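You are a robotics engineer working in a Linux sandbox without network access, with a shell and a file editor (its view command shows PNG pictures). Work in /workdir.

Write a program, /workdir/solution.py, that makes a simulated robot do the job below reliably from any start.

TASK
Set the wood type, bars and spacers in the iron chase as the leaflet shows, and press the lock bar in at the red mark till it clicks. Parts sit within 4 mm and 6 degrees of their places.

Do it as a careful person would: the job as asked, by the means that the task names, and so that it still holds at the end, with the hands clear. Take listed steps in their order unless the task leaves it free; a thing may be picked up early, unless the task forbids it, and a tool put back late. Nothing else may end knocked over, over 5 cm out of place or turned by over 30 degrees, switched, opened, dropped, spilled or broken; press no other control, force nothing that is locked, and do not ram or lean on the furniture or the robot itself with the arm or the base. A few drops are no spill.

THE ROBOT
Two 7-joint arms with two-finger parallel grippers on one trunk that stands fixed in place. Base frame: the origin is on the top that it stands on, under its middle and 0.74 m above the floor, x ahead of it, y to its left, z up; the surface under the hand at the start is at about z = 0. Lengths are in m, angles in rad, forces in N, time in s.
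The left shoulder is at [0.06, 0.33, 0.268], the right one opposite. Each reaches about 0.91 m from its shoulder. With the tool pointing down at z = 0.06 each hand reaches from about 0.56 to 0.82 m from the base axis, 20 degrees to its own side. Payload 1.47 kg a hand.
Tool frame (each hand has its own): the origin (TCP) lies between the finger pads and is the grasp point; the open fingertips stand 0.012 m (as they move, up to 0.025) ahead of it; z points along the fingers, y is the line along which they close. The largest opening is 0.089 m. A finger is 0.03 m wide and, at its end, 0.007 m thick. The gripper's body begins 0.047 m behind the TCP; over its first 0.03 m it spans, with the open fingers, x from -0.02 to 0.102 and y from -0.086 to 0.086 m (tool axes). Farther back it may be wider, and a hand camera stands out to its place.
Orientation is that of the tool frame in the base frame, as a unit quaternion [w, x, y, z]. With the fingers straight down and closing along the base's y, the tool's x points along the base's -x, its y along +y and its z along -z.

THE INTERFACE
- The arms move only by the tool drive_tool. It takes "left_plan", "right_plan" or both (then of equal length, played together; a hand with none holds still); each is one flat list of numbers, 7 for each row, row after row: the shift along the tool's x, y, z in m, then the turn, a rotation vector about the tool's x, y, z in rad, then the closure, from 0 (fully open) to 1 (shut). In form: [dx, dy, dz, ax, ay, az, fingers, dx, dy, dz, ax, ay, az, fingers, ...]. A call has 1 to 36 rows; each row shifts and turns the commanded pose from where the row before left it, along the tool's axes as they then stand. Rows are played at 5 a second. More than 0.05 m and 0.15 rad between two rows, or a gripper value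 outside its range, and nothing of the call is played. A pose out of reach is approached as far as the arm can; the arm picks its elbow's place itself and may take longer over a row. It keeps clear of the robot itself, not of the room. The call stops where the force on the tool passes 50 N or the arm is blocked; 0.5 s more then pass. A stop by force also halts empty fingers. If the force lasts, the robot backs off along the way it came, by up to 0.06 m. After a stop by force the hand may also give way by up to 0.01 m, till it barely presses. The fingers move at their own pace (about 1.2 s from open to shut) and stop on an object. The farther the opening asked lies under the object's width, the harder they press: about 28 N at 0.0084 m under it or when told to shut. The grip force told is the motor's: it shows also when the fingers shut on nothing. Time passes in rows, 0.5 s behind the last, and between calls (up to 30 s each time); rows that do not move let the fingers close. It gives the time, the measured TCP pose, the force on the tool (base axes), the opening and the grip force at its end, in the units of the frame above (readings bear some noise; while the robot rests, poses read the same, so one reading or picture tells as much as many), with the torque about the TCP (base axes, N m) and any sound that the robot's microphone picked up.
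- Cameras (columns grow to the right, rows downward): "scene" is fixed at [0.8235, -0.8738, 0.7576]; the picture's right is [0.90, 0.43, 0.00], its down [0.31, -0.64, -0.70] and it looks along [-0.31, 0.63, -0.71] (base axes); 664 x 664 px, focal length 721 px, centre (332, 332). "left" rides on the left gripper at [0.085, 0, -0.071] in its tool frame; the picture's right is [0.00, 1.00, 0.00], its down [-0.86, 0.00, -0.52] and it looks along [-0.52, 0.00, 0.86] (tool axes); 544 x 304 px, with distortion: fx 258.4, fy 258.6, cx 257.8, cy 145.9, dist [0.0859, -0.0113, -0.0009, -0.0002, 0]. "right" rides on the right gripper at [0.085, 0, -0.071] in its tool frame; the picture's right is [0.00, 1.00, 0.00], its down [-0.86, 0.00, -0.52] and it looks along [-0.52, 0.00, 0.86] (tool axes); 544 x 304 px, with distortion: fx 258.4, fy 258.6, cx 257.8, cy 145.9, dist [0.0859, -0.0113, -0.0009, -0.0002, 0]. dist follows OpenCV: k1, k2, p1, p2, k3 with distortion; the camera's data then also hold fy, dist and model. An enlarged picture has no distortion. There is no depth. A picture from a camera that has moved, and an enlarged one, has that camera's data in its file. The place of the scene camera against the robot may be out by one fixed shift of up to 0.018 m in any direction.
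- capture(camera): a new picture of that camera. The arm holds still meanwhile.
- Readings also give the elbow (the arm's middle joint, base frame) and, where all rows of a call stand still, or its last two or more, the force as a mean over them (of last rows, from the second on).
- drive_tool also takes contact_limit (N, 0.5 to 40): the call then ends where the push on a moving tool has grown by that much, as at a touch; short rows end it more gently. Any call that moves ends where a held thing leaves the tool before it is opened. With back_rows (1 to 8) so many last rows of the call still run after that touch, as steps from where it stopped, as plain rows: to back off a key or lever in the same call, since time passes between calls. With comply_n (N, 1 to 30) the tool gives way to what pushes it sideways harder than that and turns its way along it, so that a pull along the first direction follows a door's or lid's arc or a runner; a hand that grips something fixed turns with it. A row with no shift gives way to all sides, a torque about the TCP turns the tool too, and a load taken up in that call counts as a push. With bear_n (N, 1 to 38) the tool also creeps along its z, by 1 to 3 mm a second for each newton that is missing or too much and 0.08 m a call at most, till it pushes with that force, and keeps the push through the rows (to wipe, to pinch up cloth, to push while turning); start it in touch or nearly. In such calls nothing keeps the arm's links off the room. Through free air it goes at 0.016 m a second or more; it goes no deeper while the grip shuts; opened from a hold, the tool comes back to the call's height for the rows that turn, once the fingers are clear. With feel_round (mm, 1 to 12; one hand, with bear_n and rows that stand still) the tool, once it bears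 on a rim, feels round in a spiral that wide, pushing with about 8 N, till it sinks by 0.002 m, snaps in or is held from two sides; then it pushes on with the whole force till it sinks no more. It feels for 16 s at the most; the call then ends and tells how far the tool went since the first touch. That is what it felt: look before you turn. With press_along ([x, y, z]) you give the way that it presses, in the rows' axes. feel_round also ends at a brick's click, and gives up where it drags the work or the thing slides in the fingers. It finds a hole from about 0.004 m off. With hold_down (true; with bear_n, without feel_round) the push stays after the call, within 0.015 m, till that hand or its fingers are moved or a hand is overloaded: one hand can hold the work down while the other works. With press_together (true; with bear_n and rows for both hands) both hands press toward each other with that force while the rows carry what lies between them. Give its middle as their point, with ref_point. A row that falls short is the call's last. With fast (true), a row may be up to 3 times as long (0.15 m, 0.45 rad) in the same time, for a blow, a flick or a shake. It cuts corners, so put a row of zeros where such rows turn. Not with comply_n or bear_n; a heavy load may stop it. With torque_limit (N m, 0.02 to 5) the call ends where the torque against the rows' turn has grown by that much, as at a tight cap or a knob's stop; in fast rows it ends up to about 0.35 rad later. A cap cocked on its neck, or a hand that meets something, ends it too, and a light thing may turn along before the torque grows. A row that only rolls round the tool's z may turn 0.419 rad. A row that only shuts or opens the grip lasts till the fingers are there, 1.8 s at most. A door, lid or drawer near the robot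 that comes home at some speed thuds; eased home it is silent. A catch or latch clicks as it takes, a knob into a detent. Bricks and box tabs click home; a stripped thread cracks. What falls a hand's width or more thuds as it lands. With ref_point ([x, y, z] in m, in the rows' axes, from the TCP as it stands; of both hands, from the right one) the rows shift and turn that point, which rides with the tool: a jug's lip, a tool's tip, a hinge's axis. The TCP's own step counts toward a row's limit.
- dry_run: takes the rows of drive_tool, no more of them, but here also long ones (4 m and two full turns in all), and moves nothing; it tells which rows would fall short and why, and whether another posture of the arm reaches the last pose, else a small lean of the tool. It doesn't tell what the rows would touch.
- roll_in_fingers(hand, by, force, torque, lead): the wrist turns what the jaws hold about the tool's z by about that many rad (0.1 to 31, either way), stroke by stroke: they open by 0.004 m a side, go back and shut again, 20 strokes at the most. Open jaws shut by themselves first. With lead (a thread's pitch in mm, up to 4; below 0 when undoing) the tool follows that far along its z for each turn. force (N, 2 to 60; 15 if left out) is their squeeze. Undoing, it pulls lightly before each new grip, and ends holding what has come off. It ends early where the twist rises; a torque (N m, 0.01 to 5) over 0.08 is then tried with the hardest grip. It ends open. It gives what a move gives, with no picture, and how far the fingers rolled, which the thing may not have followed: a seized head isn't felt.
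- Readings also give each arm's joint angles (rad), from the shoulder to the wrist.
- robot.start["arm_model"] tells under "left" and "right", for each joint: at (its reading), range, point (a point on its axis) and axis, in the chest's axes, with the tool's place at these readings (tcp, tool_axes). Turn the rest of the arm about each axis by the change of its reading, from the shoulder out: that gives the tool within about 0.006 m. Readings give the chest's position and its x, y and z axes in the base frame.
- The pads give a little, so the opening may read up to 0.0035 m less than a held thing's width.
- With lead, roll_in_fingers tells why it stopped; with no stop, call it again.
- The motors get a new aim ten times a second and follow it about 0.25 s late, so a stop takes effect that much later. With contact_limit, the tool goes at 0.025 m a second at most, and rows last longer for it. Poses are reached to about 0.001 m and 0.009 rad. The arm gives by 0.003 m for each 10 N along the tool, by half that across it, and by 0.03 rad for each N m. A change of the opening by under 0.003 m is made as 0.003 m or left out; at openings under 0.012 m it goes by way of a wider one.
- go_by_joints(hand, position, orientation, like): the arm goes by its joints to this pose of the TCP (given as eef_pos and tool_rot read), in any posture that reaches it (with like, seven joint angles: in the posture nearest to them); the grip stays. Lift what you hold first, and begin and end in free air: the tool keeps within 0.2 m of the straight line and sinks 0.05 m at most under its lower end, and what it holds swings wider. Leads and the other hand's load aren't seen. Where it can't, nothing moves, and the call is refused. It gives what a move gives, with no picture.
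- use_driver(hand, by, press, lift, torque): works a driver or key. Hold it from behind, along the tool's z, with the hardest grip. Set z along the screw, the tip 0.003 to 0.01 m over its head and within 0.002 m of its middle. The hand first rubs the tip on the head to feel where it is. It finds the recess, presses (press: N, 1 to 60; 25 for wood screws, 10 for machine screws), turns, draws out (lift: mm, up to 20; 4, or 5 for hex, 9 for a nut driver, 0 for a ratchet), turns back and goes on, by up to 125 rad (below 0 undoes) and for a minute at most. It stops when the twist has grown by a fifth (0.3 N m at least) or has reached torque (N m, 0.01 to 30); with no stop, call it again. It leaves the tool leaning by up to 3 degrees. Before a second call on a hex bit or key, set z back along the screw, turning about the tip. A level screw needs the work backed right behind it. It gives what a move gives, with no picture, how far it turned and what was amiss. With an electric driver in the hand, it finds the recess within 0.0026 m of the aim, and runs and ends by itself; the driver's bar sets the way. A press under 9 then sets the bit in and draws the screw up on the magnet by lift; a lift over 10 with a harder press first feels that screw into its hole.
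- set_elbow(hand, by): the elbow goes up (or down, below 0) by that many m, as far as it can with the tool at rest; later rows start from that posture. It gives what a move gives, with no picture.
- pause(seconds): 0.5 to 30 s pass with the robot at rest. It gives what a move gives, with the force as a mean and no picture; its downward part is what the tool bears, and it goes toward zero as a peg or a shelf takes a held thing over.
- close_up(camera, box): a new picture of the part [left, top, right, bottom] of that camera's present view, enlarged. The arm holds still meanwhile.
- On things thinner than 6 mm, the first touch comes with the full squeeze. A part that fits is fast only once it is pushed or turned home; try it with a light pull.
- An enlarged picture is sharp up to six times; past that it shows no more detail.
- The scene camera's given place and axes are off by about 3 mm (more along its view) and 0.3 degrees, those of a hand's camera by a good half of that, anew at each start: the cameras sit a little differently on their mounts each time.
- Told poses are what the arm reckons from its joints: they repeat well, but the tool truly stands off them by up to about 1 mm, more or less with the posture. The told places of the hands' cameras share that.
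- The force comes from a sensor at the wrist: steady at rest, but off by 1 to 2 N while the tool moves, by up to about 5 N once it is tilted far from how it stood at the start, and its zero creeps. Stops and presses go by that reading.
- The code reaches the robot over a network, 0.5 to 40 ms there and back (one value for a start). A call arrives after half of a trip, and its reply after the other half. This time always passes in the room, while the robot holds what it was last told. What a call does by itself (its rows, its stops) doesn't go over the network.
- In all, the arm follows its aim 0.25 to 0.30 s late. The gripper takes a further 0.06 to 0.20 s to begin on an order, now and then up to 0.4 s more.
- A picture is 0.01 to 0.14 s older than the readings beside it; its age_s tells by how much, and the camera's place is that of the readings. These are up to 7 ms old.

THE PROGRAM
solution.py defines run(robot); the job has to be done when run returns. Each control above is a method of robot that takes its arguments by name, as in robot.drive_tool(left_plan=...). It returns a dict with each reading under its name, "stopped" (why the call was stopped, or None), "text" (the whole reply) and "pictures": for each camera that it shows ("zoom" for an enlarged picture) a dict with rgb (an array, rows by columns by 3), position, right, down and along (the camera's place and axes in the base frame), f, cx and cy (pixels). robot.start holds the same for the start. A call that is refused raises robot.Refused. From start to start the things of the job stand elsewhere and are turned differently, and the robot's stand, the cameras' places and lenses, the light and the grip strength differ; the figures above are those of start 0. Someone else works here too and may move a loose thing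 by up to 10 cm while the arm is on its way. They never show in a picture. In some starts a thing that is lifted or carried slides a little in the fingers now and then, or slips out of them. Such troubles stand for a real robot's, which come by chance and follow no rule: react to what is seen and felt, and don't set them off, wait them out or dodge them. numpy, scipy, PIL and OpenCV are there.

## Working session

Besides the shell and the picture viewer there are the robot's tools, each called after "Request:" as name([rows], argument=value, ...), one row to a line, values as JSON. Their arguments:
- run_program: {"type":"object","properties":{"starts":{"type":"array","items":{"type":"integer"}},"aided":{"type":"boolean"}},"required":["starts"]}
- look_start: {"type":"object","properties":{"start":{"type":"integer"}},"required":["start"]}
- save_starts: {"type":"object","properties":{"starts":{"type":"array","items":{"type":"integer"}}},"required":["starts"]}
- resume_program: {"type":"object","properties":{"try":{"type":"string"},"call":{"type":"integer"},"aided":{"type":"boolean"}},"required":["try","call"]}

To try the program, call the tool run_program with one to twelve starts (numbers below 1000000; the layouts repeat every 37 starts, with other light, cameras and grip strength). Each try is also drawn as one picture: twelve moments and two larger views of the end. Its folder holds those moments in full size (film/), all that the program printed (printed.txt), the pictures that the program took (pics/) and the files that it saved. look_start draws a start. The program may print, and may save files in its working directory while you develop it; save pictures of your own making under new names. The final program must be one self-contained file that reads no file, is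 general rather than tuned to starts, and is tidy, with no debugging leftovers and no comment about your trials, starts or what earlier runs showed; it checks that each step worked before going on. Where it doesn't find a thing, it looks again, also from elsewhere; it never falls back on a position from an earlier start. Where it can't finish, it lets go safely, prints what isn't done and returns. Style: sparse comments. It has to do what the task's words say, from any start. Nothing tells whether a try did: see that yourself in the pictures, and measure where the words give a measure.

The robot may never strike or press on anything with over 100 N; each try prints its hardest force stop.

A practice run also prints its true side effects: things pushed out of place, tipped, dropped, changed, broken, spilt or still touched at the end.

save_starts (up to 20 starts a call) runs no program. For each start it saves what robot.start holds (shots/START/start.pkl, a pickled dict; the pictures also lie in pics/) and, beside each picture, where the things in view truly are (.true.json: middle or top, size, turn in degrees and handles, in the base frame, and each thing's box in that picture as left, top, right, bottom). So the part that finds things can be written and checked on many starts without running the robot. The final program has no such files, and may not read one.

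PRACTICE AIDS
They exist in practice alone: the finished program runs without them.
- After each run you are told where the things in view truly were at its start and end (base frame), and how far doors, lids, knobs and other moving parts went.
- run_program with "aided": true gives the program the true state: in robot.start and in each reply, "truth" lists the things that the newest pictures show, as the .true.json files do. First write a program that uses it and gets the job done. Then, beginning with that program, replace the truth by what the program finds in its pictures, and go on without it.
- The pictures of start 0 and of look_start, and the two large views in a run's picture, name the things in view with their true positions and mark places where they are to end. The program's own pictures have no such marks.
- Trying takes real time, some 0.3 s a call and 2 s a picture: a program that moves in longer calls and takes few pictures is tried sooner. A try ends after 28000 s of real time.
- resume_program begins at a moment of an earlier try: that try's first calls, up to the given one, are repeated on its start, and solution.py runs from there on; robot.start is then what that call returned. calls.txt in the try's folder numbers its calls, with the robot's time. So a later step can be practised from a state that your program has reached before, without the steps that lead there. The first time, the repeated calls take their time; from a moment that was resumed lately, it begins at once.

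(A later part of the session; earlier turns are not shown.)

```bash
cd /workdir; cat src/60_bench.py src/45_things.py
```

```text
# ---------------------------------------------------------------- the workplace

# What stands round the chase, in the frame that the chase has at first.
TABLE = box([-900, -900, -60], [900, 900, -14])
BOARD = box([-390, -122, -14], [390, 152, -5])
LEAFLET = moved(pose([0, 0.168, -0.014], [-37 * DEG, 0, 0]), [box([-130, 0, 0], [334, 150, 290])])
PAINTS = box([-900, 290, -14], [900, 900, 220])
ROOM = [TABLE, BOARD, PAINTS, *LEAFLET]
OVER_LOOSE_PARTS = box([-900, -900, -14], [900, 900, 19])
FLOOR, OVER_CHASE = box([-75, -81, -5], [75, 81, 0]), box([-85, -91, 0], [85, 91, 80])

STAGES = [(x, y) for y in (-0.185, -0.245) for x in (0.15, 0.05, 0.25, -0.05)]
SIGHT = CAMERA_MOUNT[:3, :3] @ unit(np.array([0, -0.12, 1]))


def corners_of(boxes, grow=0.0):
    return np.vstack([apply(T, CORNERS * (half + grow)) for T, half in boxes])


class Bench:
    """Moves the hand about, takes its pictures and keeps what they tell of the things on the table."""

    def __init__(self, robot):
        self.robot, self.arm, self.eye = robot, Arm(robot, "right"), Eye()
        self.lens = robot.start["pictures"]["right"]
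        self.room, self.chase, self.loose, self.set, self.held = None, None, [], {}, None
        self.misses, self.surveyed = [], False

    @property
    def fixed(self):
        return [] if self.room is None else moved(self.room, ROOM) + moved(self.chase, [FLOOR, *WALLS])

    @property
    def scenery(self):
        """The fixed solids by what they are made of."""
        return {"plain": moved(self.room, [TABLE, PAINTS, *LEAFLET]), "pale": moved(self.room, [BOARD]),
                "iron": moved(self.chase, [FLOOR, *WALLS]), "amber": moved(self.chase, BRASS)}

    def solids(self, but=None):
        return self.fixed + solids_of(part for part in [*self.loose, *self.set.values()] if part is not but)

    def near_chase(self, point, margin):
        return np.all(np.abs(apply(inverse(self.chase), point)[:2]) < CHASE_BODY[1][:2] + margin)

    def in_chase(self, part):
        return clearance(part.solids, moved(self.chase, [OVER_CHASE])) < 0

    def on_forme(self, part):
        """Whether a loose part lies on set ones."""
        return any(part.place[2] > other.place[2] + 8 * MM and clearance(part.solids, other.solids) < 4 * MM
                   for other in self.set.values())

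    def travel(self, goal, exact=True):
        """Takes the hand over all that may lie about, no higher than it must, to a pose in free air."""
        arm = self.arm
        solids = self.solids() + ([] if self.room is None else moved(self.room, [OVER_LOOSE_PARTS]))
        body = hand_boxes(max(arm.opening, arm.asked)) + (self.held.solids if self.held else [])
        for rise in (0, 0.01, 0.02, 0.035, 0.06, 0.1, 0.15, 0.22):
            top = max(arm.aim[2, 3], goal[2, 3]) + rise
            up, over = (shifted(T, (top - T[2, 3]) * UP) for T in (arm.aim, goal))
            if all(clearance(moved(T, body), solids) > 5 * MM for T in arm.way(up, over, 0.015, True)):
                break
        rising = arm.way(arm.aim, up, 0.03) + [up] if top > arm.aim[2, 3] + MM else []
        sinking = [over] + arm.way(over, goal, 0.03) if top > goal[2, 3] + MM else []
        if arm.play(rising + arm.way(up, over, 0.03, True) + sinking + [goal]):
            raise Trouble(f"a move was cut short ({arm.reply['stopped']})")
        if exact:
            arm.arrive(goal)

    def shoot(self, points=None, masked=True):
        """An enlarged picture that holds the points, or the whole view."""
        lens = self.lens
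        size = np.array(lens["rgb"].shape[1::-1])
        low, high = np.zeros(2), size
        if points is not None:
            seen = apply(inverse(self.arm.measured @ CAMERA_MOUNT @ self.eye.offset), points)
            rays = seen[:, :2] / np.maximum(seen[:, 2:], 0.01)
            bulge = 1 + lens["dist"][0] * np.minimum(np.sum(rays ** 2, 1, keepdims=True), 1.5)
            pixels = [lens["cx"], lens["cy"]] + lens["f"] * rays * bulge
            low, high = np.clip(pixels.min(0), 0, size - 50), np.clip(pixels.max(0), 50, size)
        reply = self.robot.close_up(camera="right", box=[int(x) for x in (*low, *high)])
        return Picture(reply["pictures"]["zoom"], self.eye, self.arm.measured[:3, 3], self.arm.opening, masked)

    def viewpoints(self, target, distance, heading, lean=0.0, sides=(0,)):
        """Tool poses, turned and leaning as near to the wish as may be, from which the camera sees the target."""
        solids = self.solids()
        options = product(np.arange(-180, 180, 20) * DEG, np.array([0, 15, 30, 42, -15, -30]) * DEG)
        for spin, tilt in sorted(options, key=lambda x: abs(x[0]) + 5 * abs(x[1] - lean)):
            R = pointing_down(heading + spin, tilt)
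            eye = target - distance * R @ SIGHT
            poses = [pose(eye + R @ (side * distance * Y_AXIS - CAMERA_MOUNT[:3, 3]), R) for side in sides]
            if all(self.arm.posture(T) is not None and clearance(moved(T, hand_boxes(OPEN)), solids) > 0.02
                   for T in poses):
                return poses
        return []

    def views(self, poses, points=None):
        pictures = []
        self.arm.asked = OPEN
        for T in sorted(poses, key=lambda T: apart(T, self.arm.aim)[0]):
            self.travel(T, exact=False)
            if T[2, 3] > 0.12 and not pictures:
                self.arm.straighten()
            pictures.append(self.shoot(points))
        return pictures

    def two_views(self, target, distance, heading, lean, points=None):
        return self.views(self.viewpoints(target, distance, heading, lean, (0.27, -0.27)), points)

    def nearer(self, heading):
        """The heading or its opposite, whichever is nearer to the tool's."""
        return heading + np.pi * (abs(wrap(heading - heading_of(self.arm.aim))) > np.pi / 2)

    def spot_chase(self):
        for x, y in ((0.47, 0.0), (0.42, 0.2), (0.42, -0.2), (0.3, 0.0)) * 2:
            middle = np.r_[self.arm.shoulder[:2] + (x, y), 0.027]
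            for picture in self.views(self.viewpoints(middle, 0.5, self.arm.azimuth(middle), 15 * DEG)):
                self.eye.balance(picture)
                ground = Ground(picture, middle, 0.5, lambda points: True, 2.5 * CELL)
                layers = [ground.layer("iron"), ground.layer("red")]
                for _, _, top in ground.search(["chase"], 5, layers, ground.layer("iron", 0.06) > 0.12, 0.65):
                    yield shifted(top, -RIM * UP)

    def find_chase(self):
        """Finds the chase, and learns from it and from the fingertips how the camera sits."""
        for guess in self.spot_chase():
            self.room = self.chase = guess
            of_chase, heading = [], heading_of(guess)
            for spin, distance in ((0, 0.24), (0, 0.16), (90, 0.3), (180, 0.24), (-75, 0.32)):
                poses = self.viewpoints(apply(guess, RIM * UP), distance, heading + spin * DEG)
                of_chase += self.views(poses, corners_of(moved(guess, [CHASE_BODY]), 12 * MM))
            for T in self.viewpoints(apply(guess, [0, -0.25, 0]), 0.22, heading - 90 * DEG):
                self.travel(T)
            tips = [apply(self.arm.measured, [0, side * OPEN / 2, tip_ahead(OPEN)]) for side in (-1, 1)]
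            of_fingers = [self.shoot(tip + CORNERS * 20 * MM, masked=False) for tip in tips]
            self.room = self.chase = calibrate(self.eye, guess, of_chase, of_fingers)
            if support(CHASE, self.chase, of_chase)[0] > 0.55 and self.feel_floor():
                return
            self.room, self.eye.offset = None, np.eye(4)
        raise Trouble("the chase was not found")

    def feel_floor(self):
        """Touches the floor of the empty chase, and corrects its height and the camera's by that."""
        arm = self.arm
        arm.fingers(0)
        touch = pose(self.chase[:3, 3] + tip_ahead(0) * UP, pointing_down(heading_of(self.chase)))
        self.travel(shifted(touch, 0.025 * UP))
        felt = (not arm.creep(shifted(touch, 4 * MM * UP))) and arm.creep(shifted(touch, -4 * MM * UP), 0.7 * MM, 3.0)
        error = arm.measured[2, 3] - touch[2, 3]
        arm.line(shifted(touch, 0.03 * UP))
        if felt:
            self.room = self.chase = shifted(self.chase, error * UP)
            self.eye.offset = shifted(self.eye.offset, -error * CAMERA_MOUNT[2, :3])
        return felt

    def move_chase(self, T):
        for part in self.set.values():
            part.T = T @ inverse(self.chase) @ part.T
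        self.chase = T

    def shows_chase(self, pictures, T, others=()):
        return support(CHASE, T, pictures, solids_of(self.set.values()) + list(others), 1.5)[0] > 0.45

    def follow_chase(self, pictures):
        """Fits the chase anew; tells whether it is where it was thought to be, or nearly."""
        T = fit(CHASE, self.chase, pictures, (2, 1.5, 1, 0.8, 0.6), solids_of(self.set.values()), FLAT)
        found = self.shows_chase(pictures, T)
        if found:
            self.move_chase(T)
        return found

    def view_chase(self, margin=5 * MM):
        return self.two_views(apply(self.chase, RIM * UP), 0.22, self.nearer(heading_of(self.chase)), 30 * DEG,
                              corners_of(moved(self.chase, [CHASE_BODY]), margin))

    def find_chase_again(self):
        for guess in self.spot_chase():
            self.move_chase(shifted(guess, (self.room[2, 3] - guess[2, 3]) * UP))
            pictures = self.view_chase(15 * MM)
            self.move_chase(fit(CHASE_OUTSIDE, self.chase, pictures, (12, 9, 6, 5, 4, 3, 2), held=FLAT))
            if self.follow_chase(pictures):
                return pictures
        raise Trouble("the chase was not found again")

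    def wanting(self, least):
        """How many of each kind are neither set nor seen this well."""
        have = [*self.set.values(), *(part for part in self.loose if part.score >= least)]
        return Counter(slot.kind for slot in SLOTS) - Counter(part.kind for part in have)

    def misses_at(self, place):
        return sum(np.linalg.norm(place - miss) < 0.015 for miss in self.misses)

    def note(self, part, sure):
        """Takes a part that was seen into the list of loose ones."""
        rivals = [other for other in self.loose if clearance(part.solids, other.solids) < -4 * MM]
        misled = part.score < 0.8 and self.misses_at(part.place) > 1
        if not misled and (sure or not rivals):
            self.loose = [other for other in self.loose if other not in rivals] + [part]

    def look(self, target, headings, distance=0.22, lean=15 * DEG, expected=None):
        """Looks at a place from several sides and renews what is known of the loose parts at its height."""
        pictures = [picture for heading in headings for picture in self.two_views(target, distance, heading, lean)]
        middle = np.r_[target[:2], max(self.chase[2, 3] + 15 * MM, target[2] + 8 * MM)]

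        def in_view(part):
            corners = corners_of(part.solids)
            return (pictures and corners[:, 2].max() > middle[2] - 15 * MM
                    and all(picture.shows(corners).mean() > 0.7 for picture in pictures))

        def wanted(points):
            return (apply(inverse(self.room), points)[..., 1] < 0.18) & (np.abs(points - middle).max(-1) < distance)

        def echo(part):
            """A set bar may seem to be another one, nearer to the camera."""
            ray = unit(part.place - pictures[0].origin)
            ways = [other.place - part.place for other in self.set.values() if other.kind is part.kind]
            return part.kind.long and any(np.linalg.norm(np.cross(way, ray)) < 0.012 for way in ways)

        self.loose = [part for part in self.loose if not in_view(part)]
        fixed = self.fixed + solids_of(self.set.values())
        for part in find_parts(pictures, middle, distance, fixed, wanted):
            if not echo(part):
                self.note(part, in_view(part))
        if expected and pictures and expected.kind in self.wanting(0.62):
            part = settle(expected.kind, expected.T, pictures, self.solids())
            part = resting(part, pictures[0], pictures, fixed, self.solids())
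            if part and part.score > 0.62:
                self.note(part, False)
        for kind in [kind for kind in self.wanting(0.62) if self.surveyed and not kind.long][:2]:
            known = [*self.set.values(), *(part for part in self.loose if part.score >= 0.62)]
            if part := hunt(kind, pictures, self.scenery, known, wanted):
                self.note(part, all(clearance(part.solids, other.solids) > -4 * MM for other in known))
        # Of a kind that is seen more often than it is needed, the doubtful ones are dropped.
        self.loose = [part for part in self.loose if part.kind in self.wanting(part.score + 1e-9)
                      or part.score > 0.7 and part.kind.name != "spacer"]
        return pictures

    def look_round(self, place, spin=0.0):
        self.look(place, [self.nearer(heading_of(self.room) + spin)], 0.29)

    def look_closely(self, part):
        """Looks at a loose part anew; at one that has tumbled or was missed before, from four sides."""
        heading, lean, misses = self.nearer(heading_of(part.T)), 15 * DEG, self.misses_at(part.place)
        if part.kind.letter and abs(part.T[2, 2]) < 0.7:
            heading, lean = np.arctan2(part.T[1, 2], part.T[0, 2]), -15 * DEG
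        spins = [0] if part.flat and not part.toppled and not misses else [45 * misses - 90, 45 * misses]
        self.loose.remove(part)
        return self.look(part.place, heading + np.array(spins) * DEG, lean=lean, expected=part)

# ---------------------------------------------------------------- the things of the job

ANY, LIGHTER, DARKER, IRON = (0, 0, 0), (0.3, 0.6, 0.1), (-0.3, -0.6, -0.1), (-0.3, -1, 0.9)
INKED, AMBER, BROWN, RED = (-0.7, -0.3, 0), (0.7, 0, -0.7), (0.4, -0.4, -0.6), (0.5, -0.9, 0)

# The chase's frame lies on the middle of its floor: x along the rows, y away from the red mark.
RIM, HALF_DEPTH = 13 * MM, 81 * MM
CHASE_BODY = box([-89, -95, -5], [89, 95, 13])
WALLS = [box([-89, -95, -5], [-75, 95, 13]), box([75, -95, -5], [89, 95, 13]),
         box([-89, -95, -5], [89, -81, 13]), box([-89, 81, -5], [89, 95, 13])]
BRASS = [box([side * 76, -80, 0], [side * 88.5, -61, 13.1]) for side in (-1, 1)]
CHASE_OUTSIDE = Shape(WALLS, silhouette(CHASE_BODY, IRON, 4))
CHASE = Shape(WALLS, [row for row in silhouette(CHASE_BODY, DARKER, 4) if row[0][2] > 0],
              outline(rectangle(-75, -81, 75, 81), 0, LIGHTER, 4),
              outline(rectangle(-75, -81, 75, 81), 13, LIGHTER, 4, rim=True),
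              outline(rectangle(-40.3, -92.3, 40.3, -83.7), 13, RED))

# Width of each block and the mirrored face of its letter as seen from above, in mm.
TYPE = {
    "O": (26.8, "0,20.7 -3.9,20.3 -7.7,18.6 -10.3,15.4 -11.5,11 -11.5,-11 -10.3,-15.4 -7.7,-18.6 -3.9,-20.3 0,-20.7 "
                "3.9,-20.3 7.7,-18.6 10.3,-15.4 11.5,-11 11.5,11 10.3,15.4 7.7,18.6 3.9,20.3 | "
                "0,13.4 1.7,12.6 2.3,10.5 2.3,-10.5 1.7,-12.6 0,-13.4 -1.7,-12.6 -2.3,-10.5 -2.3,10.5 -1.7,12.6"),
    "P": (26.8, "-1.7,20.7 -6.1,19.7 -9,17.6 -10.9,13.6 -11.4,10.4 -11.4,5.9 -10.2,0.3 -8.6,-2 -6.1,-3.5 -2,-4.2 "
                "2.2,-4.2 2.2,-20.7 11.4,-20.7 11.4,20.7 | 2.2,13.2 2.2,3.2 -0.8,3.5 -2.1,5.5 -2.1,10.7 -0.8,12.9"),
    "E": (23.2, "9.7,20.7 -9,20.7 -9,12.9 0.2,12.9 0.2,4.5 -8.6,4.5 -8.6,-3.2 0.2,-3.2 0.2,-12.8 -9.7,-12.8 "
                "-9.7,-20.7 9.7,-20.7"),
    "N": (27.0, "-11.5,20.7 -11.5,-20.7 -2.3,-20.7 2.2,-1 2.6,-20.7 11.5,-20.7 11.5,20.7 2.3,20.7 -2.2,1 -2.6,20.7"),
    "S": (26.6, "1.7,20.7 -2.2,20.6 -7,19.1 -9.8,16 -10.9,12.4 -11,8.8 -1.8,8.8 -1.7,12.1 0.3,13.4 2.3,12 2,9.6 "
                "-6.9,1.3 -10.3,-3.2 -11.4,-6.7 -11.3,-11.1 -9.6,-16.6 -7,-19.3 -2.2,-20.7 4.3,-20.2 7.9,-18.6 "
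                "10.4,-15.4 11.3,-11.2 11.3,-5.3 2.4,-5.3 2.3,-11.8 0,-13.5 -2.1,-12 -2.2,-8 1.2,-3.4 7.1,1.6 "
                "10.1,5.2 11.2,8.5 11.1,12.6 9.5,16.9 6.5,19.5"),
    "T": (24.7, "10.3,20.7 -10.3,20.7 -10.3,12.9 -4.7,12.9 -4.7,-20.7 4.7,-20.7 4.7,12.9 10.3,12.9"),
    "U": (26.7, "-11.4,20.7 -11.4,-10.8 -10.5,-14.8 -7.9,-18.5 -4.2,-20.3 0,-20.7 4.2,-20.3 7.9,-18.5 10.5,-14.8 "
                "11.4,-10.8 11.4,20.7 2.4,20.7 2.4,-10.7 1.6,-12.7 0,-13.3 -1.6,-12.7 -2.4,-10.7 -2.4,20.7"),
    "D": (27.1, "11.6,20.7 -2.6,20.7 -6.1,19.9 -9,18.2 -10.8,15.4 -11.6,11.5 -11.6,-11.5 -10.6,-15.4 -8.6,-18.4 "
                "-6.1,-19.9 -2.6,-20.7 11.6,-20.7 | 2.3,13.5 2.3,-13.5 -0.8,-13.3 -2.3,-11.3 -2.3,11.3 -0.8,13.3"),
    "I": (14.0, "-4.5,20.7 -4.5,-20.7 4.5,-20.7 4.5,20.7"),
}


def skin(solid, spacing=4 * MM):
    """Points spread over the faces of a box, with the faces' normals and the area that each stands for."""
    (T, half), rows = solid, []
    counts = np.round(2 * half / spacing)
    for i, side in product(range(3), (-1, 1)):
        ticks = [h * (2 * np.arange(n) + 1 - n) / n for h, n in zip(half, counts)]
        ticks[i] = [side * half[i]]
        area = np.delete(2 * half / counts, i).prod()
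        rows += [(apply(T, point), side * np.eye(3)[i], area) for point in product(*ticks)]
    return [np.array(x) for x in zip(*rows)]


class Kind:
    """A sort of part, in a frame at its middle whose axes are those of the chase once it is set."""

    def __init__(self, name, size):
        self.name, self.size, self.half = name, np.array(size) * MM, np.array(size) * MM / 2
        self.letter, self.long, self.two_way = name in TYPE, size[0] > 100, name not in tuple("PESTUD")
        self.material = {"spacer": "pale", "bar": "brown", "lock": "red"}.get(name, "amber")
        x, y, z = np.array(size) / 2
        self.solids = [box([-x, -y, -z], [x, y, z])]
        body = box([-x, -y, -z], [x, y, z - 3 * self.letter])
        if self.letter:
            self.face = [np.array([xy.split(",") for xy in loop.split()], float) for loop in TYPE[name][1].split("|")]
            relief = box([*self.face[0].min(0), z - 3], [*self.face[0].max(0), z])
            edges = [outline(loop, z, INKED, 2.5) for loop in self.face]
            self.shape, self.top = Shape([body, relief], silhouette(body, AMBER), *edges), Shape([body, relief], *edges)
            self.grid = lattice(np.arange(-x + 0.3, x, 0.8), np.arange(-y + 0.3, y, 0.8), [z]) * MM
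            self.inked = self.inks(self.grid[:, 0], self.grid[:, 1])
            self.margins = lattice(np.linspace(-0.6 * x, 0.6 * x, 7), (0.7 - y, y - 0.7), [z - 3]) * MM, UP
        elif name == "lock":
            self.solids = [box([-x, -y, -z], [x, y, 13 - z]), box([-40, -6, 13 - z], [40, 6, z])]
            body = self.solids[1]
            self.shape = self.top = Shape(self.solids, silhouette(body, RED, 2),
                                          outline(rectangle(-x, -y, x, y), 13 - z, ANY, 4))
        else:
            self.shape = self.top = Shape(self.solids, silhouette(body, BROWN if self.long else ANY),
                                          outline(rectangle(-x, -y, x, y), z, ANY, 6 if self.long else 3))
        self.skin = skin(body)

    def inks(self, x, y, blur=MM):
        """How much ink the letter's face has at these places."""
        sheet = np.zeros((400, 400), np.float32)
        cv2.fillPoly(sheet, [np.round(loop * 5 + 200).astype(np.int32) for loop in self.face], 1)
        sheet = cv2.blur(sheet, (round(blur / MM * 5),) * 2)
        return ndimage.map_coordinates(sheet, [y / MM * 5 + 200, x / MM * 5 + 200], order=1)


KINDS = {name: Kind(name, (width, 45, 23)) for name, (width, _) in TYPE.items()}
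KINDS.update(spacer=Kind("spacer", (21, 45, 17)), bar=Kind("bar", (148, 16, 17)), lock=Kind("lock", (148, 20, 22)))
```

```bash
cd /workdir; cat src/40_fit.py src/30_picture.py; cat dev/off.py dev/o1.py; cat dev/lib.py
```

```text
# ---------------------------------------------------------------- fitting shapes to pictures

class Shape:
    """Edges of a thing, each with the change of colour that is met on crossing it inward."""

    def __init__(self, solids, *edges):
        self.solids = solids
        rows = [row for group in edges for row in group]
        self.points, self.along, self.inward, self.normals, self.change = (np.array(x, float) for x in zip(*rows))


def edge(a, b, inward, normals, change, spacing):
    length = np.linalg.norm(b - a)
    count = max(1, int(length / (spacing * MM)))
    return [(a + (b - a) * (i + 0.5) / count, (b - a) / length, inward, normals, change) for i in range(count)]


def silhouette(solid, change, spacing=3):
    (T, half), axes, rows = solid, np.eye(3), []
    for i, a, b in product(range(3), (-1, 1), (-1, 1)):
        first, second = a * axes[i - 1], b * axes[i - 2]
        middle, reach = T[:3, 3] + (first + second) * half, axes[i] * (half - MM)
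        rows += edge(middle - reach, middle + reach, -first - second, (first, second), change, spacing)
    return rows


def outline(corners, height, change, spacing=3, rim=False):
    """A level polygon (mm) with its inside on the left; a rim counts only where it hides its wall."""
    corners, rows = np.c_[corners, np.full(len(corners), height)] * MM, []
    for a, b in zip(corners, np.roll(corners, -1, 0)):
        inward = np.cross(UP, unit(b - a))
        rows += edge(a, b, inward, (UP, inward if rim else -UP), change, spacing)
    return rows


def rectangle(left, front, right, back):
    return [(left, front), (right, front), (right, back), (left, back)]


def edges_seen(picture, shape, T, reach, others=()):
    """For each edge point in view: its place, the way across it, how far off it is seen, and how clearly."""
    R, origin = T[:3, :3], picture.origin
    points = apply(T, shape.points)
    facing = np.einsum("nkj,nj->nk", shape.normals, (points - origin) @ R) < 0
    keep = (facing[:, 0] != facing[:, 1]) & picture.shows(points)
    keep[keep] = ~hidden(points[keep], origin, moved(T, shape.solids) + list(others))
    points, along, change = points[keep], shape.along[keep] @ R.T, shape.change[keep]
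    if not len(points):
        return points, points, np.zeros(0), np.zeros(0)
    across = unit(np.cross(points - origin, along))
    across *= np.sign(np.sum(across * (shape.inward[keep] @ R.T), 1) + 1e-12)[:, None]
    pixel = np.linalg.norm(points - origin, axis=1).mean() / picture.f
    reach = max(reach, 1.5 * pixel)
    steps, step = np.linspace(-2 * reach, 2 * reach, 41, retstep=True)
    middle = picture.pixels(points)
    aside, ahead = (picture.pixels(points + MM * way) - middle for way in (across, along))
    lines = middle[:, None] + steps[:, None] / MM * aside[:, None]
    profile = sum(sample(picture.values, lines + k * ahead[:, None]) for k in (-0.7, 0, 0.7))
    blur = max(0.7 * pixel / step, 1.0)
    smooth, level = (cv2.GaussianBlur(profile, (0, 1), width, borderType=cv2.BORDER_REPLICATE)
                     for width in (blur, 5 * blur))
    slope = np.gradient(smooth, axis=1) * 2.5 * blur / level
    strength = np.where(change.any(1)[:, None], np.einsum("nsc,nc->ns", slope, change), np.linalg.norm(slope, axis=2))
    before, here, after = strength[:, :-2], strength[:, 1:-1], strength[:, 2:]
    merit = np.where((here > before) & (here >= after), here, 0) * np.exp(-0.5 * (steps[1:-1] / reach) ** 2)
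    best = np.arange(len(points)), merit.argmax(1)
    a, b, c = before[best], here[best], after[best]
    offset = steps[1:-1][best[1]] + step * np.clip(0.5 * (a - c) / np.minimum(a - 2 * b + c, -1e-9), -1, 1)
    return points, across, offset, np.clip(merit[best] / 0.12, 0, 1)


def trust(offset, clearness, reach):
    return np.sqrt(clearness / (1 + (offset / (0.5 * reach)) ** 2))


def fingertips(opening):
    y, z, x, rows = opening / 2, tip_ahead(opening) - 2 * MM, FINGER_HALF_WIDTH + 0.2 * MM, []
    for side in (-1, 1):
        inner = np.array([[-11 * MM, side * y, z], [11 * MM, side * y, z]])
        end = np.array([[x, side * (y + 3 * MM), z], [x, side * (y + 6 * MM), z]])
        rows += edge(*inner, side * Y_AXIS, (UP, -UP), DARKER, 0.7) + edge(*end, -X_AXIS, (UP, -UP), DARKER, 0.15)
    return Shape([], rows)


def calibrate(eye, T, of_chase, of_fingers):
    """Fits the camera's seat on the hand together with the place of the chase."""
    def rows_of(picture, shape, at, reach, weight):
        points, across, offset, clearness = edges_seen(picture, shape, at, reach * MM)
        way, ray = across @ picture.camera[:3, :3], apply(inverse(picture.camera), points)
        own = np.c_[across, np.cross(points - T[:3, 3], across)[:, 2]] * (at is T)
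        return weight * np.c_[own, -way, np.cross(way, ray), offset] * trust(offset, clearness, reach * MM)[:, None]

    coarse = [(CHASE_OUTSIDE, reach) for reach in (12, 9, 6, 5, 4, 3, 2, 1.5)]
    fine = [(CHASE, reach) for reach in (1.5, 1.5, 1, 0.8, 0.6, 0.6, 0.6)]
    for shape, reach in coarse + fine:
        firm = np.r_[0.01, 0.01, 0.01, 0.001, np.repeat([0.1, 0.3], 3) * max(reach, 1) ** 2]
        rows = [np.c_[np.diag(firm), -firm * np.r_[0, 0, 0, 0, eye.offset[:3, 3], turn_of(eye.offset)]]]
        rows += [rows_of(picture, shape, T, reach, 1) for picture in of_chase]
        rows += [rows_of(picture, fingertips(picture.opening), picture.tool, min(reach, 3), 3)
                 for picture in of_fingers]
        rows = np.vstack(rows)
        x = np.linalg.lstsq(rows[:, :-1], rows[:, -1], rcond=None)[0]
        T = pose(T[:3, 3] + x[:3], turn(x[3] * UP) @ T[:3, :3])
        eye.offset = eye.offset @ pose(x[4:7], x[7:])
    return T


FREE, LEVEL, FLAT = np.zeros((0, 6)), np.eye(6)[3:5], np.eye(6)[2:5]


def fit(shape, T, pictures, reaches, others=(), held=FREE):
    """Moves a pose till the shape's edges lie on those in the pictures, but not along the held twists."""
    firm = np.vstack([np.diag(np.repeat([0.3, 0.01], 3)), 100 * held])
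    for reach in reaches:
        rows = [np.c_[firm, np.zeros(len(firm))]]
        for picture in pictures:
            points, across, offset, clearness = edges_seen(picture, shape, T, reach * MM, others)
            rows.append(np.c_[across, np.cross(points - T[:3, 3], across), offset]
                        * trust(offset, clearness, reach * MM)[:, None])
        rows = np.vstack(rows)
        x = np.linalg.lstsq(rows[:, :-1], rows[:, -1], rcond=None)[0]
        T = pose(T[:3, 3] + x[:3], turn(x[3:]) @ T[:3, :3])
    return T


def support(shape, T, pictures, others=(), reach=1.0):
    """The share of the edges in view that the pictures show where they should be, and their number."""
    found = [edges_seen(picture, shape, T, reach * MM, others)[2:] for picture in pictures] + [([], [])]
    offset, clearness = (np.concatenate(x) for x in zip(*found))
    hits = np.minimum(2 * clearness, 1) * np.exp(-0.5 * (offset / (0.8 * reach * MM)) ** 2)
    return hits.sum() / max(len(hits), 1), len(hits)

# ---------------------------------------------------------------- pictures

class Eye:
    """What is learnt about the hand camera: how it sits on its mount, and how it shows the bare table."""

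    def __init__(self):
        self.offset, self.white = np.eye(4), np.zeros(3, np.float32)

    def balance(self, picture):
        logs = np.log(cv2.GaussianBlur(picture.values, (0, 0), 1.5))[picture.free > 0]
        bright = logs[logs.mean(1) >= np.median(logs.mean(1))]
        warmth = bright[:, 0] - bright[:, 2]
        self.white = np.median(bright[warmth <= np.median(warmth)], 0)


def ramp(x, none, full):
    return np.clip((x - none) / (full - none), 0, 1)


def sample(layer, pixels):
    if pixels.ndim == 2:
        return sample(layer, pixels[None])[0]
    return cv2.remap(layer, pixels.astype(np.float32), None, cv2.INTER_LINEAR, borderMode=cv2.BORDER_REPLICATE)


class Picture:
    def __init__(self, shot, eye, tcp, opening, masked=True):
        axes = Rotation.from_matrix(np.column_stack([shot["right"], shot["down"], shot["along"]])).as_matrix()
        self.tool = pose(tcp, axes @ CAMERA_MOUNT[:3, :3].T)
        self.f, self.middle = shot["f"], np.array([shot["cx"], shot["cy"]]) - 0.5
        self.rgb, self.eye, self.opening = np.asarray(shot["rgb"], np.uint8), eye, opening
        self.fingers = moved(self.tool, finger_boxes(opening)) if masked else []

    @property
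    def camera(self):
        return self.tool @ CAMERA_MOUNT @ self.eye.offset

    @property
    def origin(self):
        return self.camera[:3, 3]

    def pixels(self, points):
        seen = apply(inverse(self.camera), points)
        return self.middle + self.f * seen[..., :2] / np.maximum(seen[..., 2:], 0.01)

    @cached_property
    def rays(self):
        pixels = np.dstack(np.meshgrid(*map(np.arange, self.rgb.shape[1::-1])))
        return unit(np.dstack([(pixels - self.middle) / self.f, np.ones(self.rgb.shape[:2])])) @ self.camera[:3, :3].T

    def shows(self, points):
        pixels = self.pixels(points)
        inside = np.all((pixels > 1) & (pixels < np.array(self.rgb.shape[1::-1]) - 2), -1)
        return inside & (self.read(self.free, points) > 0.99)

    def read(self, layer, points):
        return sample(layer, self.pixels(points))

    @cached_property
    def free(self):
        """1 where the fingers do not cover the picture."""
        free = np.ones(self.rgb.shape[:2], np.float32)
        for T, half in self.fingers:
            corners = self.pixels(apply(T, CORNERS * (half + 1.5 * MM)))
            cv2.fillConvexPoly(free, cv2.convexHull(np.clip(corners, -20000, 20000).astype(np.int32)), 0)
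        return free

    @cached_property
    def values(self):
        return self.rgb.astype(np.float32) + 6

    @cached_property
    def layers(self):
        """How much each pixel looks like each material."""
        logs = np.log(cv2.GaussianBlur(self.values, (0, 0), 0.6)) - self.eye.white
        light, red, yellow = logs.mean(2), logs[..., 0] - logs[..., 1], logs[..., 1] - logs[..., 2]
        grey = ramp(red, 0.21, 0.13) * ramp(yellow, 0.24, 0.13)
        pale = ramp(yellow, 0.08, 0.16) * ramp(red, 0.28, 0.2) * ramp(yellow - red, 0, 0.05) * ramp(light, -1.35, -1.1)
        return {
            "ink": grey * ramp(light, -0.65, -1.0),
            "iron": grey * ramp(light, -0.5, -0.8),
            "amber": ramp(red, 0.16, 0.23) * ramp(yellow, 0.28, 0.4) * ramp(yellow - red, -0.02, 0.08),
            "brown": (ramp(light, -0.55, -0.8) * ramp(red, 0.11, 0.17) * ramp(yellow - red, 0.16, 0.07)
                      * ramp(red - yellow, 0.35, 0.25)),
            "red": ramp(red - yellow, 0.22, 0.4),
            "pale": pale,
            "sheen": light + 0.4 * ramp(yellow, 0.05, 0.18)}
from lib import *
def shot(run,n,eye,opening=OPEN,masked=True):
    d=json.load(open('/workdir/runs/%s/pics/%03d_zoom.json'%(run,n))); d['rgb']=cv2.imread('/workdir/runs/%s/pics/%03d_zoom.png'%(run,n))[...,::-1].copy()
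    ax=Rotation.from_matrix(np.column_stack([d['right'],d['down'],d['along']])).as_matrix()
    tcp=np.array(d['position'])-ax@CAMERA_MOUNT[:3,:3].T@CAMERA_MOUNT[:3,3]
    return Picture(d,eye,tcp,opening,masked)
def setup(run='034_start28'):
    eye=Eye(); eye.balance(shot(run,4,eye))
    C=calibrate(eye,pose([0.5197,-0.3145,0.014],-45*DEG*UP),[shot(run,n,eye) for n in (6,9,11,14,18)],[shot(run,n,eye,masked=False) for n in (20,21)])
    return eye,C
from off import *
import lib
run='034_start28'; eye,C=setup(); print(C[:3,3]*1e3,heading_of(C)/DEG,eye.offset[:3,3]*1e3)
fixed=moved(C,ROOM)+moved(C,[FLOOR,*WALLS]); ims=[]
_r=lib.resting
def r(part,*a):
    x=_r(part,*a)
    if part.kind.name=='bar': print('   claim',np.round(apply(inverse(C),part.place)*1e3),'t%.0f %.2f'%(tilt_of(part.T)/DEG,part.score),'clear %.1f'%(clearance(part.solids,fixed)*1e3),'->',x and '%.2f'%x.score); CL.append(part)
    return x
lib.resting=r
for ns,target,dist in (((89,91),(0,0.07,0),0.22),((134,136),(0,0.06,0),0.29),((175,178),(0.14,0.1,0),0.22)):
    pics=[shot(run,n,eye) for n in ns]; middle=np.r_[apply(C,target)[:2],C[2,3]+15*MM]; CL=[]
    wanted=lambda x:(apply(inverse(C),x)[...,1]<0.18)&(np.abs(x-middle).max(-1)<dist)
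    print(ns,[(np.round(apply(inverse(C),s[2][:3,3])*1e3),round(s[0],2)) for p in pics for s in Ground(p,middle,dist,wanted).seeds() if s[1]=='bar'])
    found=find_parts(pics,middle,dist,fixed,wanted)
    for p in pics:
        im=big(p,1)
        for q in CL: wire(im,p,q.solids,(255,0,0))
        for q in found: wire(im,p,q.solids,(0,255,0))
        ims.append(im)
show(ims,2)
import sys,glob,pickle,time,json; sys.path.insert(0,'/workdir/dev')
from mont import montage
for _f in sorted(glob.glob('/workdir/src/*.py')): exec(compile(open(_f).read(),_f,'exec'))
np.set_printoptions(precision=2,suppress=True,linewidth=200)
RUNS=sorted(glob.glob('/workdir/runs/00[89]_start*'),key=lambda r:int(r.split('start')[1]))
def undist(d):
    if 'dist' not in d: return d
    K=np.array([[d['f'],0,d['cx']-.5],[0,d['fy'],d['cy']-.5],[0,0,1]]); K2=K.copy(); K2[1,1]=d['f']
    e=dict(d); e['rgb']=cv2.undistort(d['rgb'],K,np.array(d['dist']),None,K2); return e
def load(run,eye):
    D=pickle.load(open(run+'/save.pkl','rb')); P=[]
    for d in D['pics']:
        p=Picture(undist(d),eye,d['tool'][:3,3],d['opening']); p.tag=d['tag']; P.append(p)
    return D,P
def dots(im,px,col,s=1):
    for u in px:
        if np.all(np.abs(u)<5000): cv2.circle(im,(int((u[0]+.5)*s*16-8),int((u[1]+.5)*s*16-8)),10,col,-1,cv2.LINE_AA,4)
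def big(p,s=1): return cv2.resize(p.rgb,None,fx=s,fy=s,interpolation=cv2.INTER_CUBIC).copy()
def kind_of(t):
    n=t['name']
    return KINDS[n[-1].upper()] if 'letter' in n else KINDS['spacer'] if 'spacer' in n else KINDS['lock'] if 'lock' in n else KINDS['bar'] if 'bar' in n else None
def truth_pose(t): return pose(t['centre'],[0,0,t['yaw']*DEG])
def draw(im,p,shape,T,col=(0,255,0),s=1,others=()):
    X,g,o,w=edges_seen(p,shape,T,0.001,others)
    if len(X): dots(im,p.pixels(X),col,s)
def rundir(r): return (glob.glob('/workdir/runs/%s'%r) or sorted(glob.glob('/workdir/runs/%s*'%r)))[-1]
def rec(run):
    run=rundir(run); D=pickle.load(open(run+'/rec.pkl','rb')); eye=Eye()
    if isinstance(D,tuple): D=dict(start=D[0],rec=D[1],first=0,looks=[],states={int(f[-7:-4]):pickle.load(open(f,'rb')) for f in sorted(glob.glob(run+'/state_*.pkl'))})
    S=D['states']; R=dict(enumerate(D['rec'],D['first']+1))
    if S: eye.offset,eye.white=S[min(S)]['eye']
    P={}; op=D['start']['right_grip_width']; tcp=np.array(D['start']['right_eef_pos'])
    for i,(n,k,r) in R.items():
        if 'right_grip_width' in r: op=r['right_grip_width']; tcp=np.array(r['right_eef_pos'])
        if n=='close_up' and k['camera']=='right' and r: P[i]=Picture(r['pictures']['zoom'],eye,tcp,op); P[i].truth=r.get('truth')
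    return R,P,S,D
class Rob: pass
def kkey(k): return k.name if k.name != 'block' else 'block' + BLOCKS[k].name
ALLK = {**KINDS, **{'block'+n:KINDS[n] for n in 'OEI'}}
def job_at(D,n):
    r=Rob(); r.start=D['start']; j=Job(r); b=j.bench; s=D['states'][max(k for k in D['states'] if k<=n)]
    b.chase,b.room=s['chase'],s.get('room',s['chase']); b.eye.offset,b.eye.white=s['eye']; j.arm.aim=s['aim']
    b.loose=[Part(ALLK[k],T,sc) for k,T,sc in s['loose']]; b.set={SLOTS[i]:Part(SLOTS[i].kind,T) for i,T in s['set']}
    return j
def show(ims,cols=2,name='o'):
    h=max(i.shape[0] for i in ims); w=max(i.shape[1] for i in ims); rows=-(-len(ims)//cols); out=np.zeros((rows*h,cols*w,3),np.uint8)
    for k,i in enumerate(ims): out[k//cols*h:k//cols*h+i.shape[0],k%cols*w:k%cols*w+i.shape[1]]=i
    cv2.imwrite('/workdir/dev/%s.png'%name,out[...,::-1])
def wire(im,p,boxes,col,s=1):
    for T,h in boxes:
        c=p.pixels(apply(T,CORNERS*h))
        for i in range(8):
            for b in (1,2,4):
                if i&b==0: cv2.line(im,tuple(((c[i]+.5)*s*16-8).astype(int)),tuple(((c[i|b]+.5)*s*16-8).astype(int)),col,1,cv2.LINE_AA,4)
```

```bash
cd /workdir/dev; ls -d ../runs/0{28,29,30,31,32}* | wc -l; ls ../runs/032_start*/rec.pkl | head -3; cat build.py | head -80; cat q4.py
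```

```text
25
../runs/032_start78/rec.pkl
../runs/032_start80/rec.pkl
../runs/032_start82/rec.pkl
#!/usr/bin/env python3
"""build.py [final | chaos DROPS OUTS SEED | RUN CALL [meddle.py]]"""
import sys,glob,pickle,base64,py_compile
s=''.join(open(f).read() for f in sorted(glob.glob('/workdir/src/*.py')))
a=sys.argv[1:]
if a[:1]!=['final']:
    s+=open('/workdir/dev/hook.py').read()
    if a[:1]==['chaos']: s+='RESUME = None\nDROPS, OUTS, SEED = %s\n'%', '.join(a[1:4])+open('/workdir/dev/chaos.py').read()
    elif a:
        run=sorted(glob.glob('/workdir/runs/%s*'%a[0]))[-1]; n=int(a[1]); D=pickle.load(open(run+'/rec.pkl','rb'))
        if isinstance(D,tuple): D=dict(start=D[0],rec=D[1],first=0,states={n:pickle.load(open(run+'/state_%03d.pkl'%n,'rb'))})
        if n not in D['states']: print(list(D['states'])); sys.exit(1)
        start=dict(D['start']); start['pictures']={'right':{k:(v[...,:1]*0 if k=='rgb' else v) for k,v in start['pictures']['right'].items()}}; start.pop('truth',None)
        moves=[r for _,_,r in D['rec'][:n-D['first']] if 'right_eef_pos' in r]
        reply={k:v for k,v in (moves[-1] if moves else {}).items() if k not in ('pictures','truth','arm_model')}
        import zlib
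        blob=base64.b64encode(zlib.compress(pickle.dumps(dict(start=start,reply=reply,n=n,state=D['states'][n])))).decode()
        s+='import zlib\nRESUME = pickle.loads(zlib.decompress(base64.b64decode(%r)))\n'%blob
        if a[2:]: s+=open(a[2]).read()
    else: s+='RESUME = None\n'
open('/workdir/solution.py','w').write(s); py_compile.compile('/workdir/solution.py',doraise=True); print(s.count('\n'),'lines')
from lib import *
import sys
run,a,b=sys.argv[1],int(sys.argv[2]),int(sys.argv[3])
R,P,S,D=rec(run); j=job_at(D,max(n for n in D['states'] if n<=a)); C=j.bench.chase
for n in range(a,b+1):
    name,k,r=R[n]
    if name!='drive_tool': print(n,name); continue
    T=pose(r['right_eef_pos'],Rotation.from_quat(np.roll(r['right_tool_rot'],-1)).as_matrix())
    L=inverse(C)@T; op=r['right_grip_width']
    tip=apply(L,[0,0,tip_ahead(op)])
    print(n,'rows',len(k['right_plan'])//7,'tip',np.round(tip*1e3,1),'head %.0f'%(heading_of(L)/DEG),'open %.1f'%(op*1e3),(r['stopped'] or '')[:70],np.round(np.array(r['right_contact_force'])@C[:3,:3],1),np.round(np.array(r['right_torque'])@C[:3,:3],2))
```

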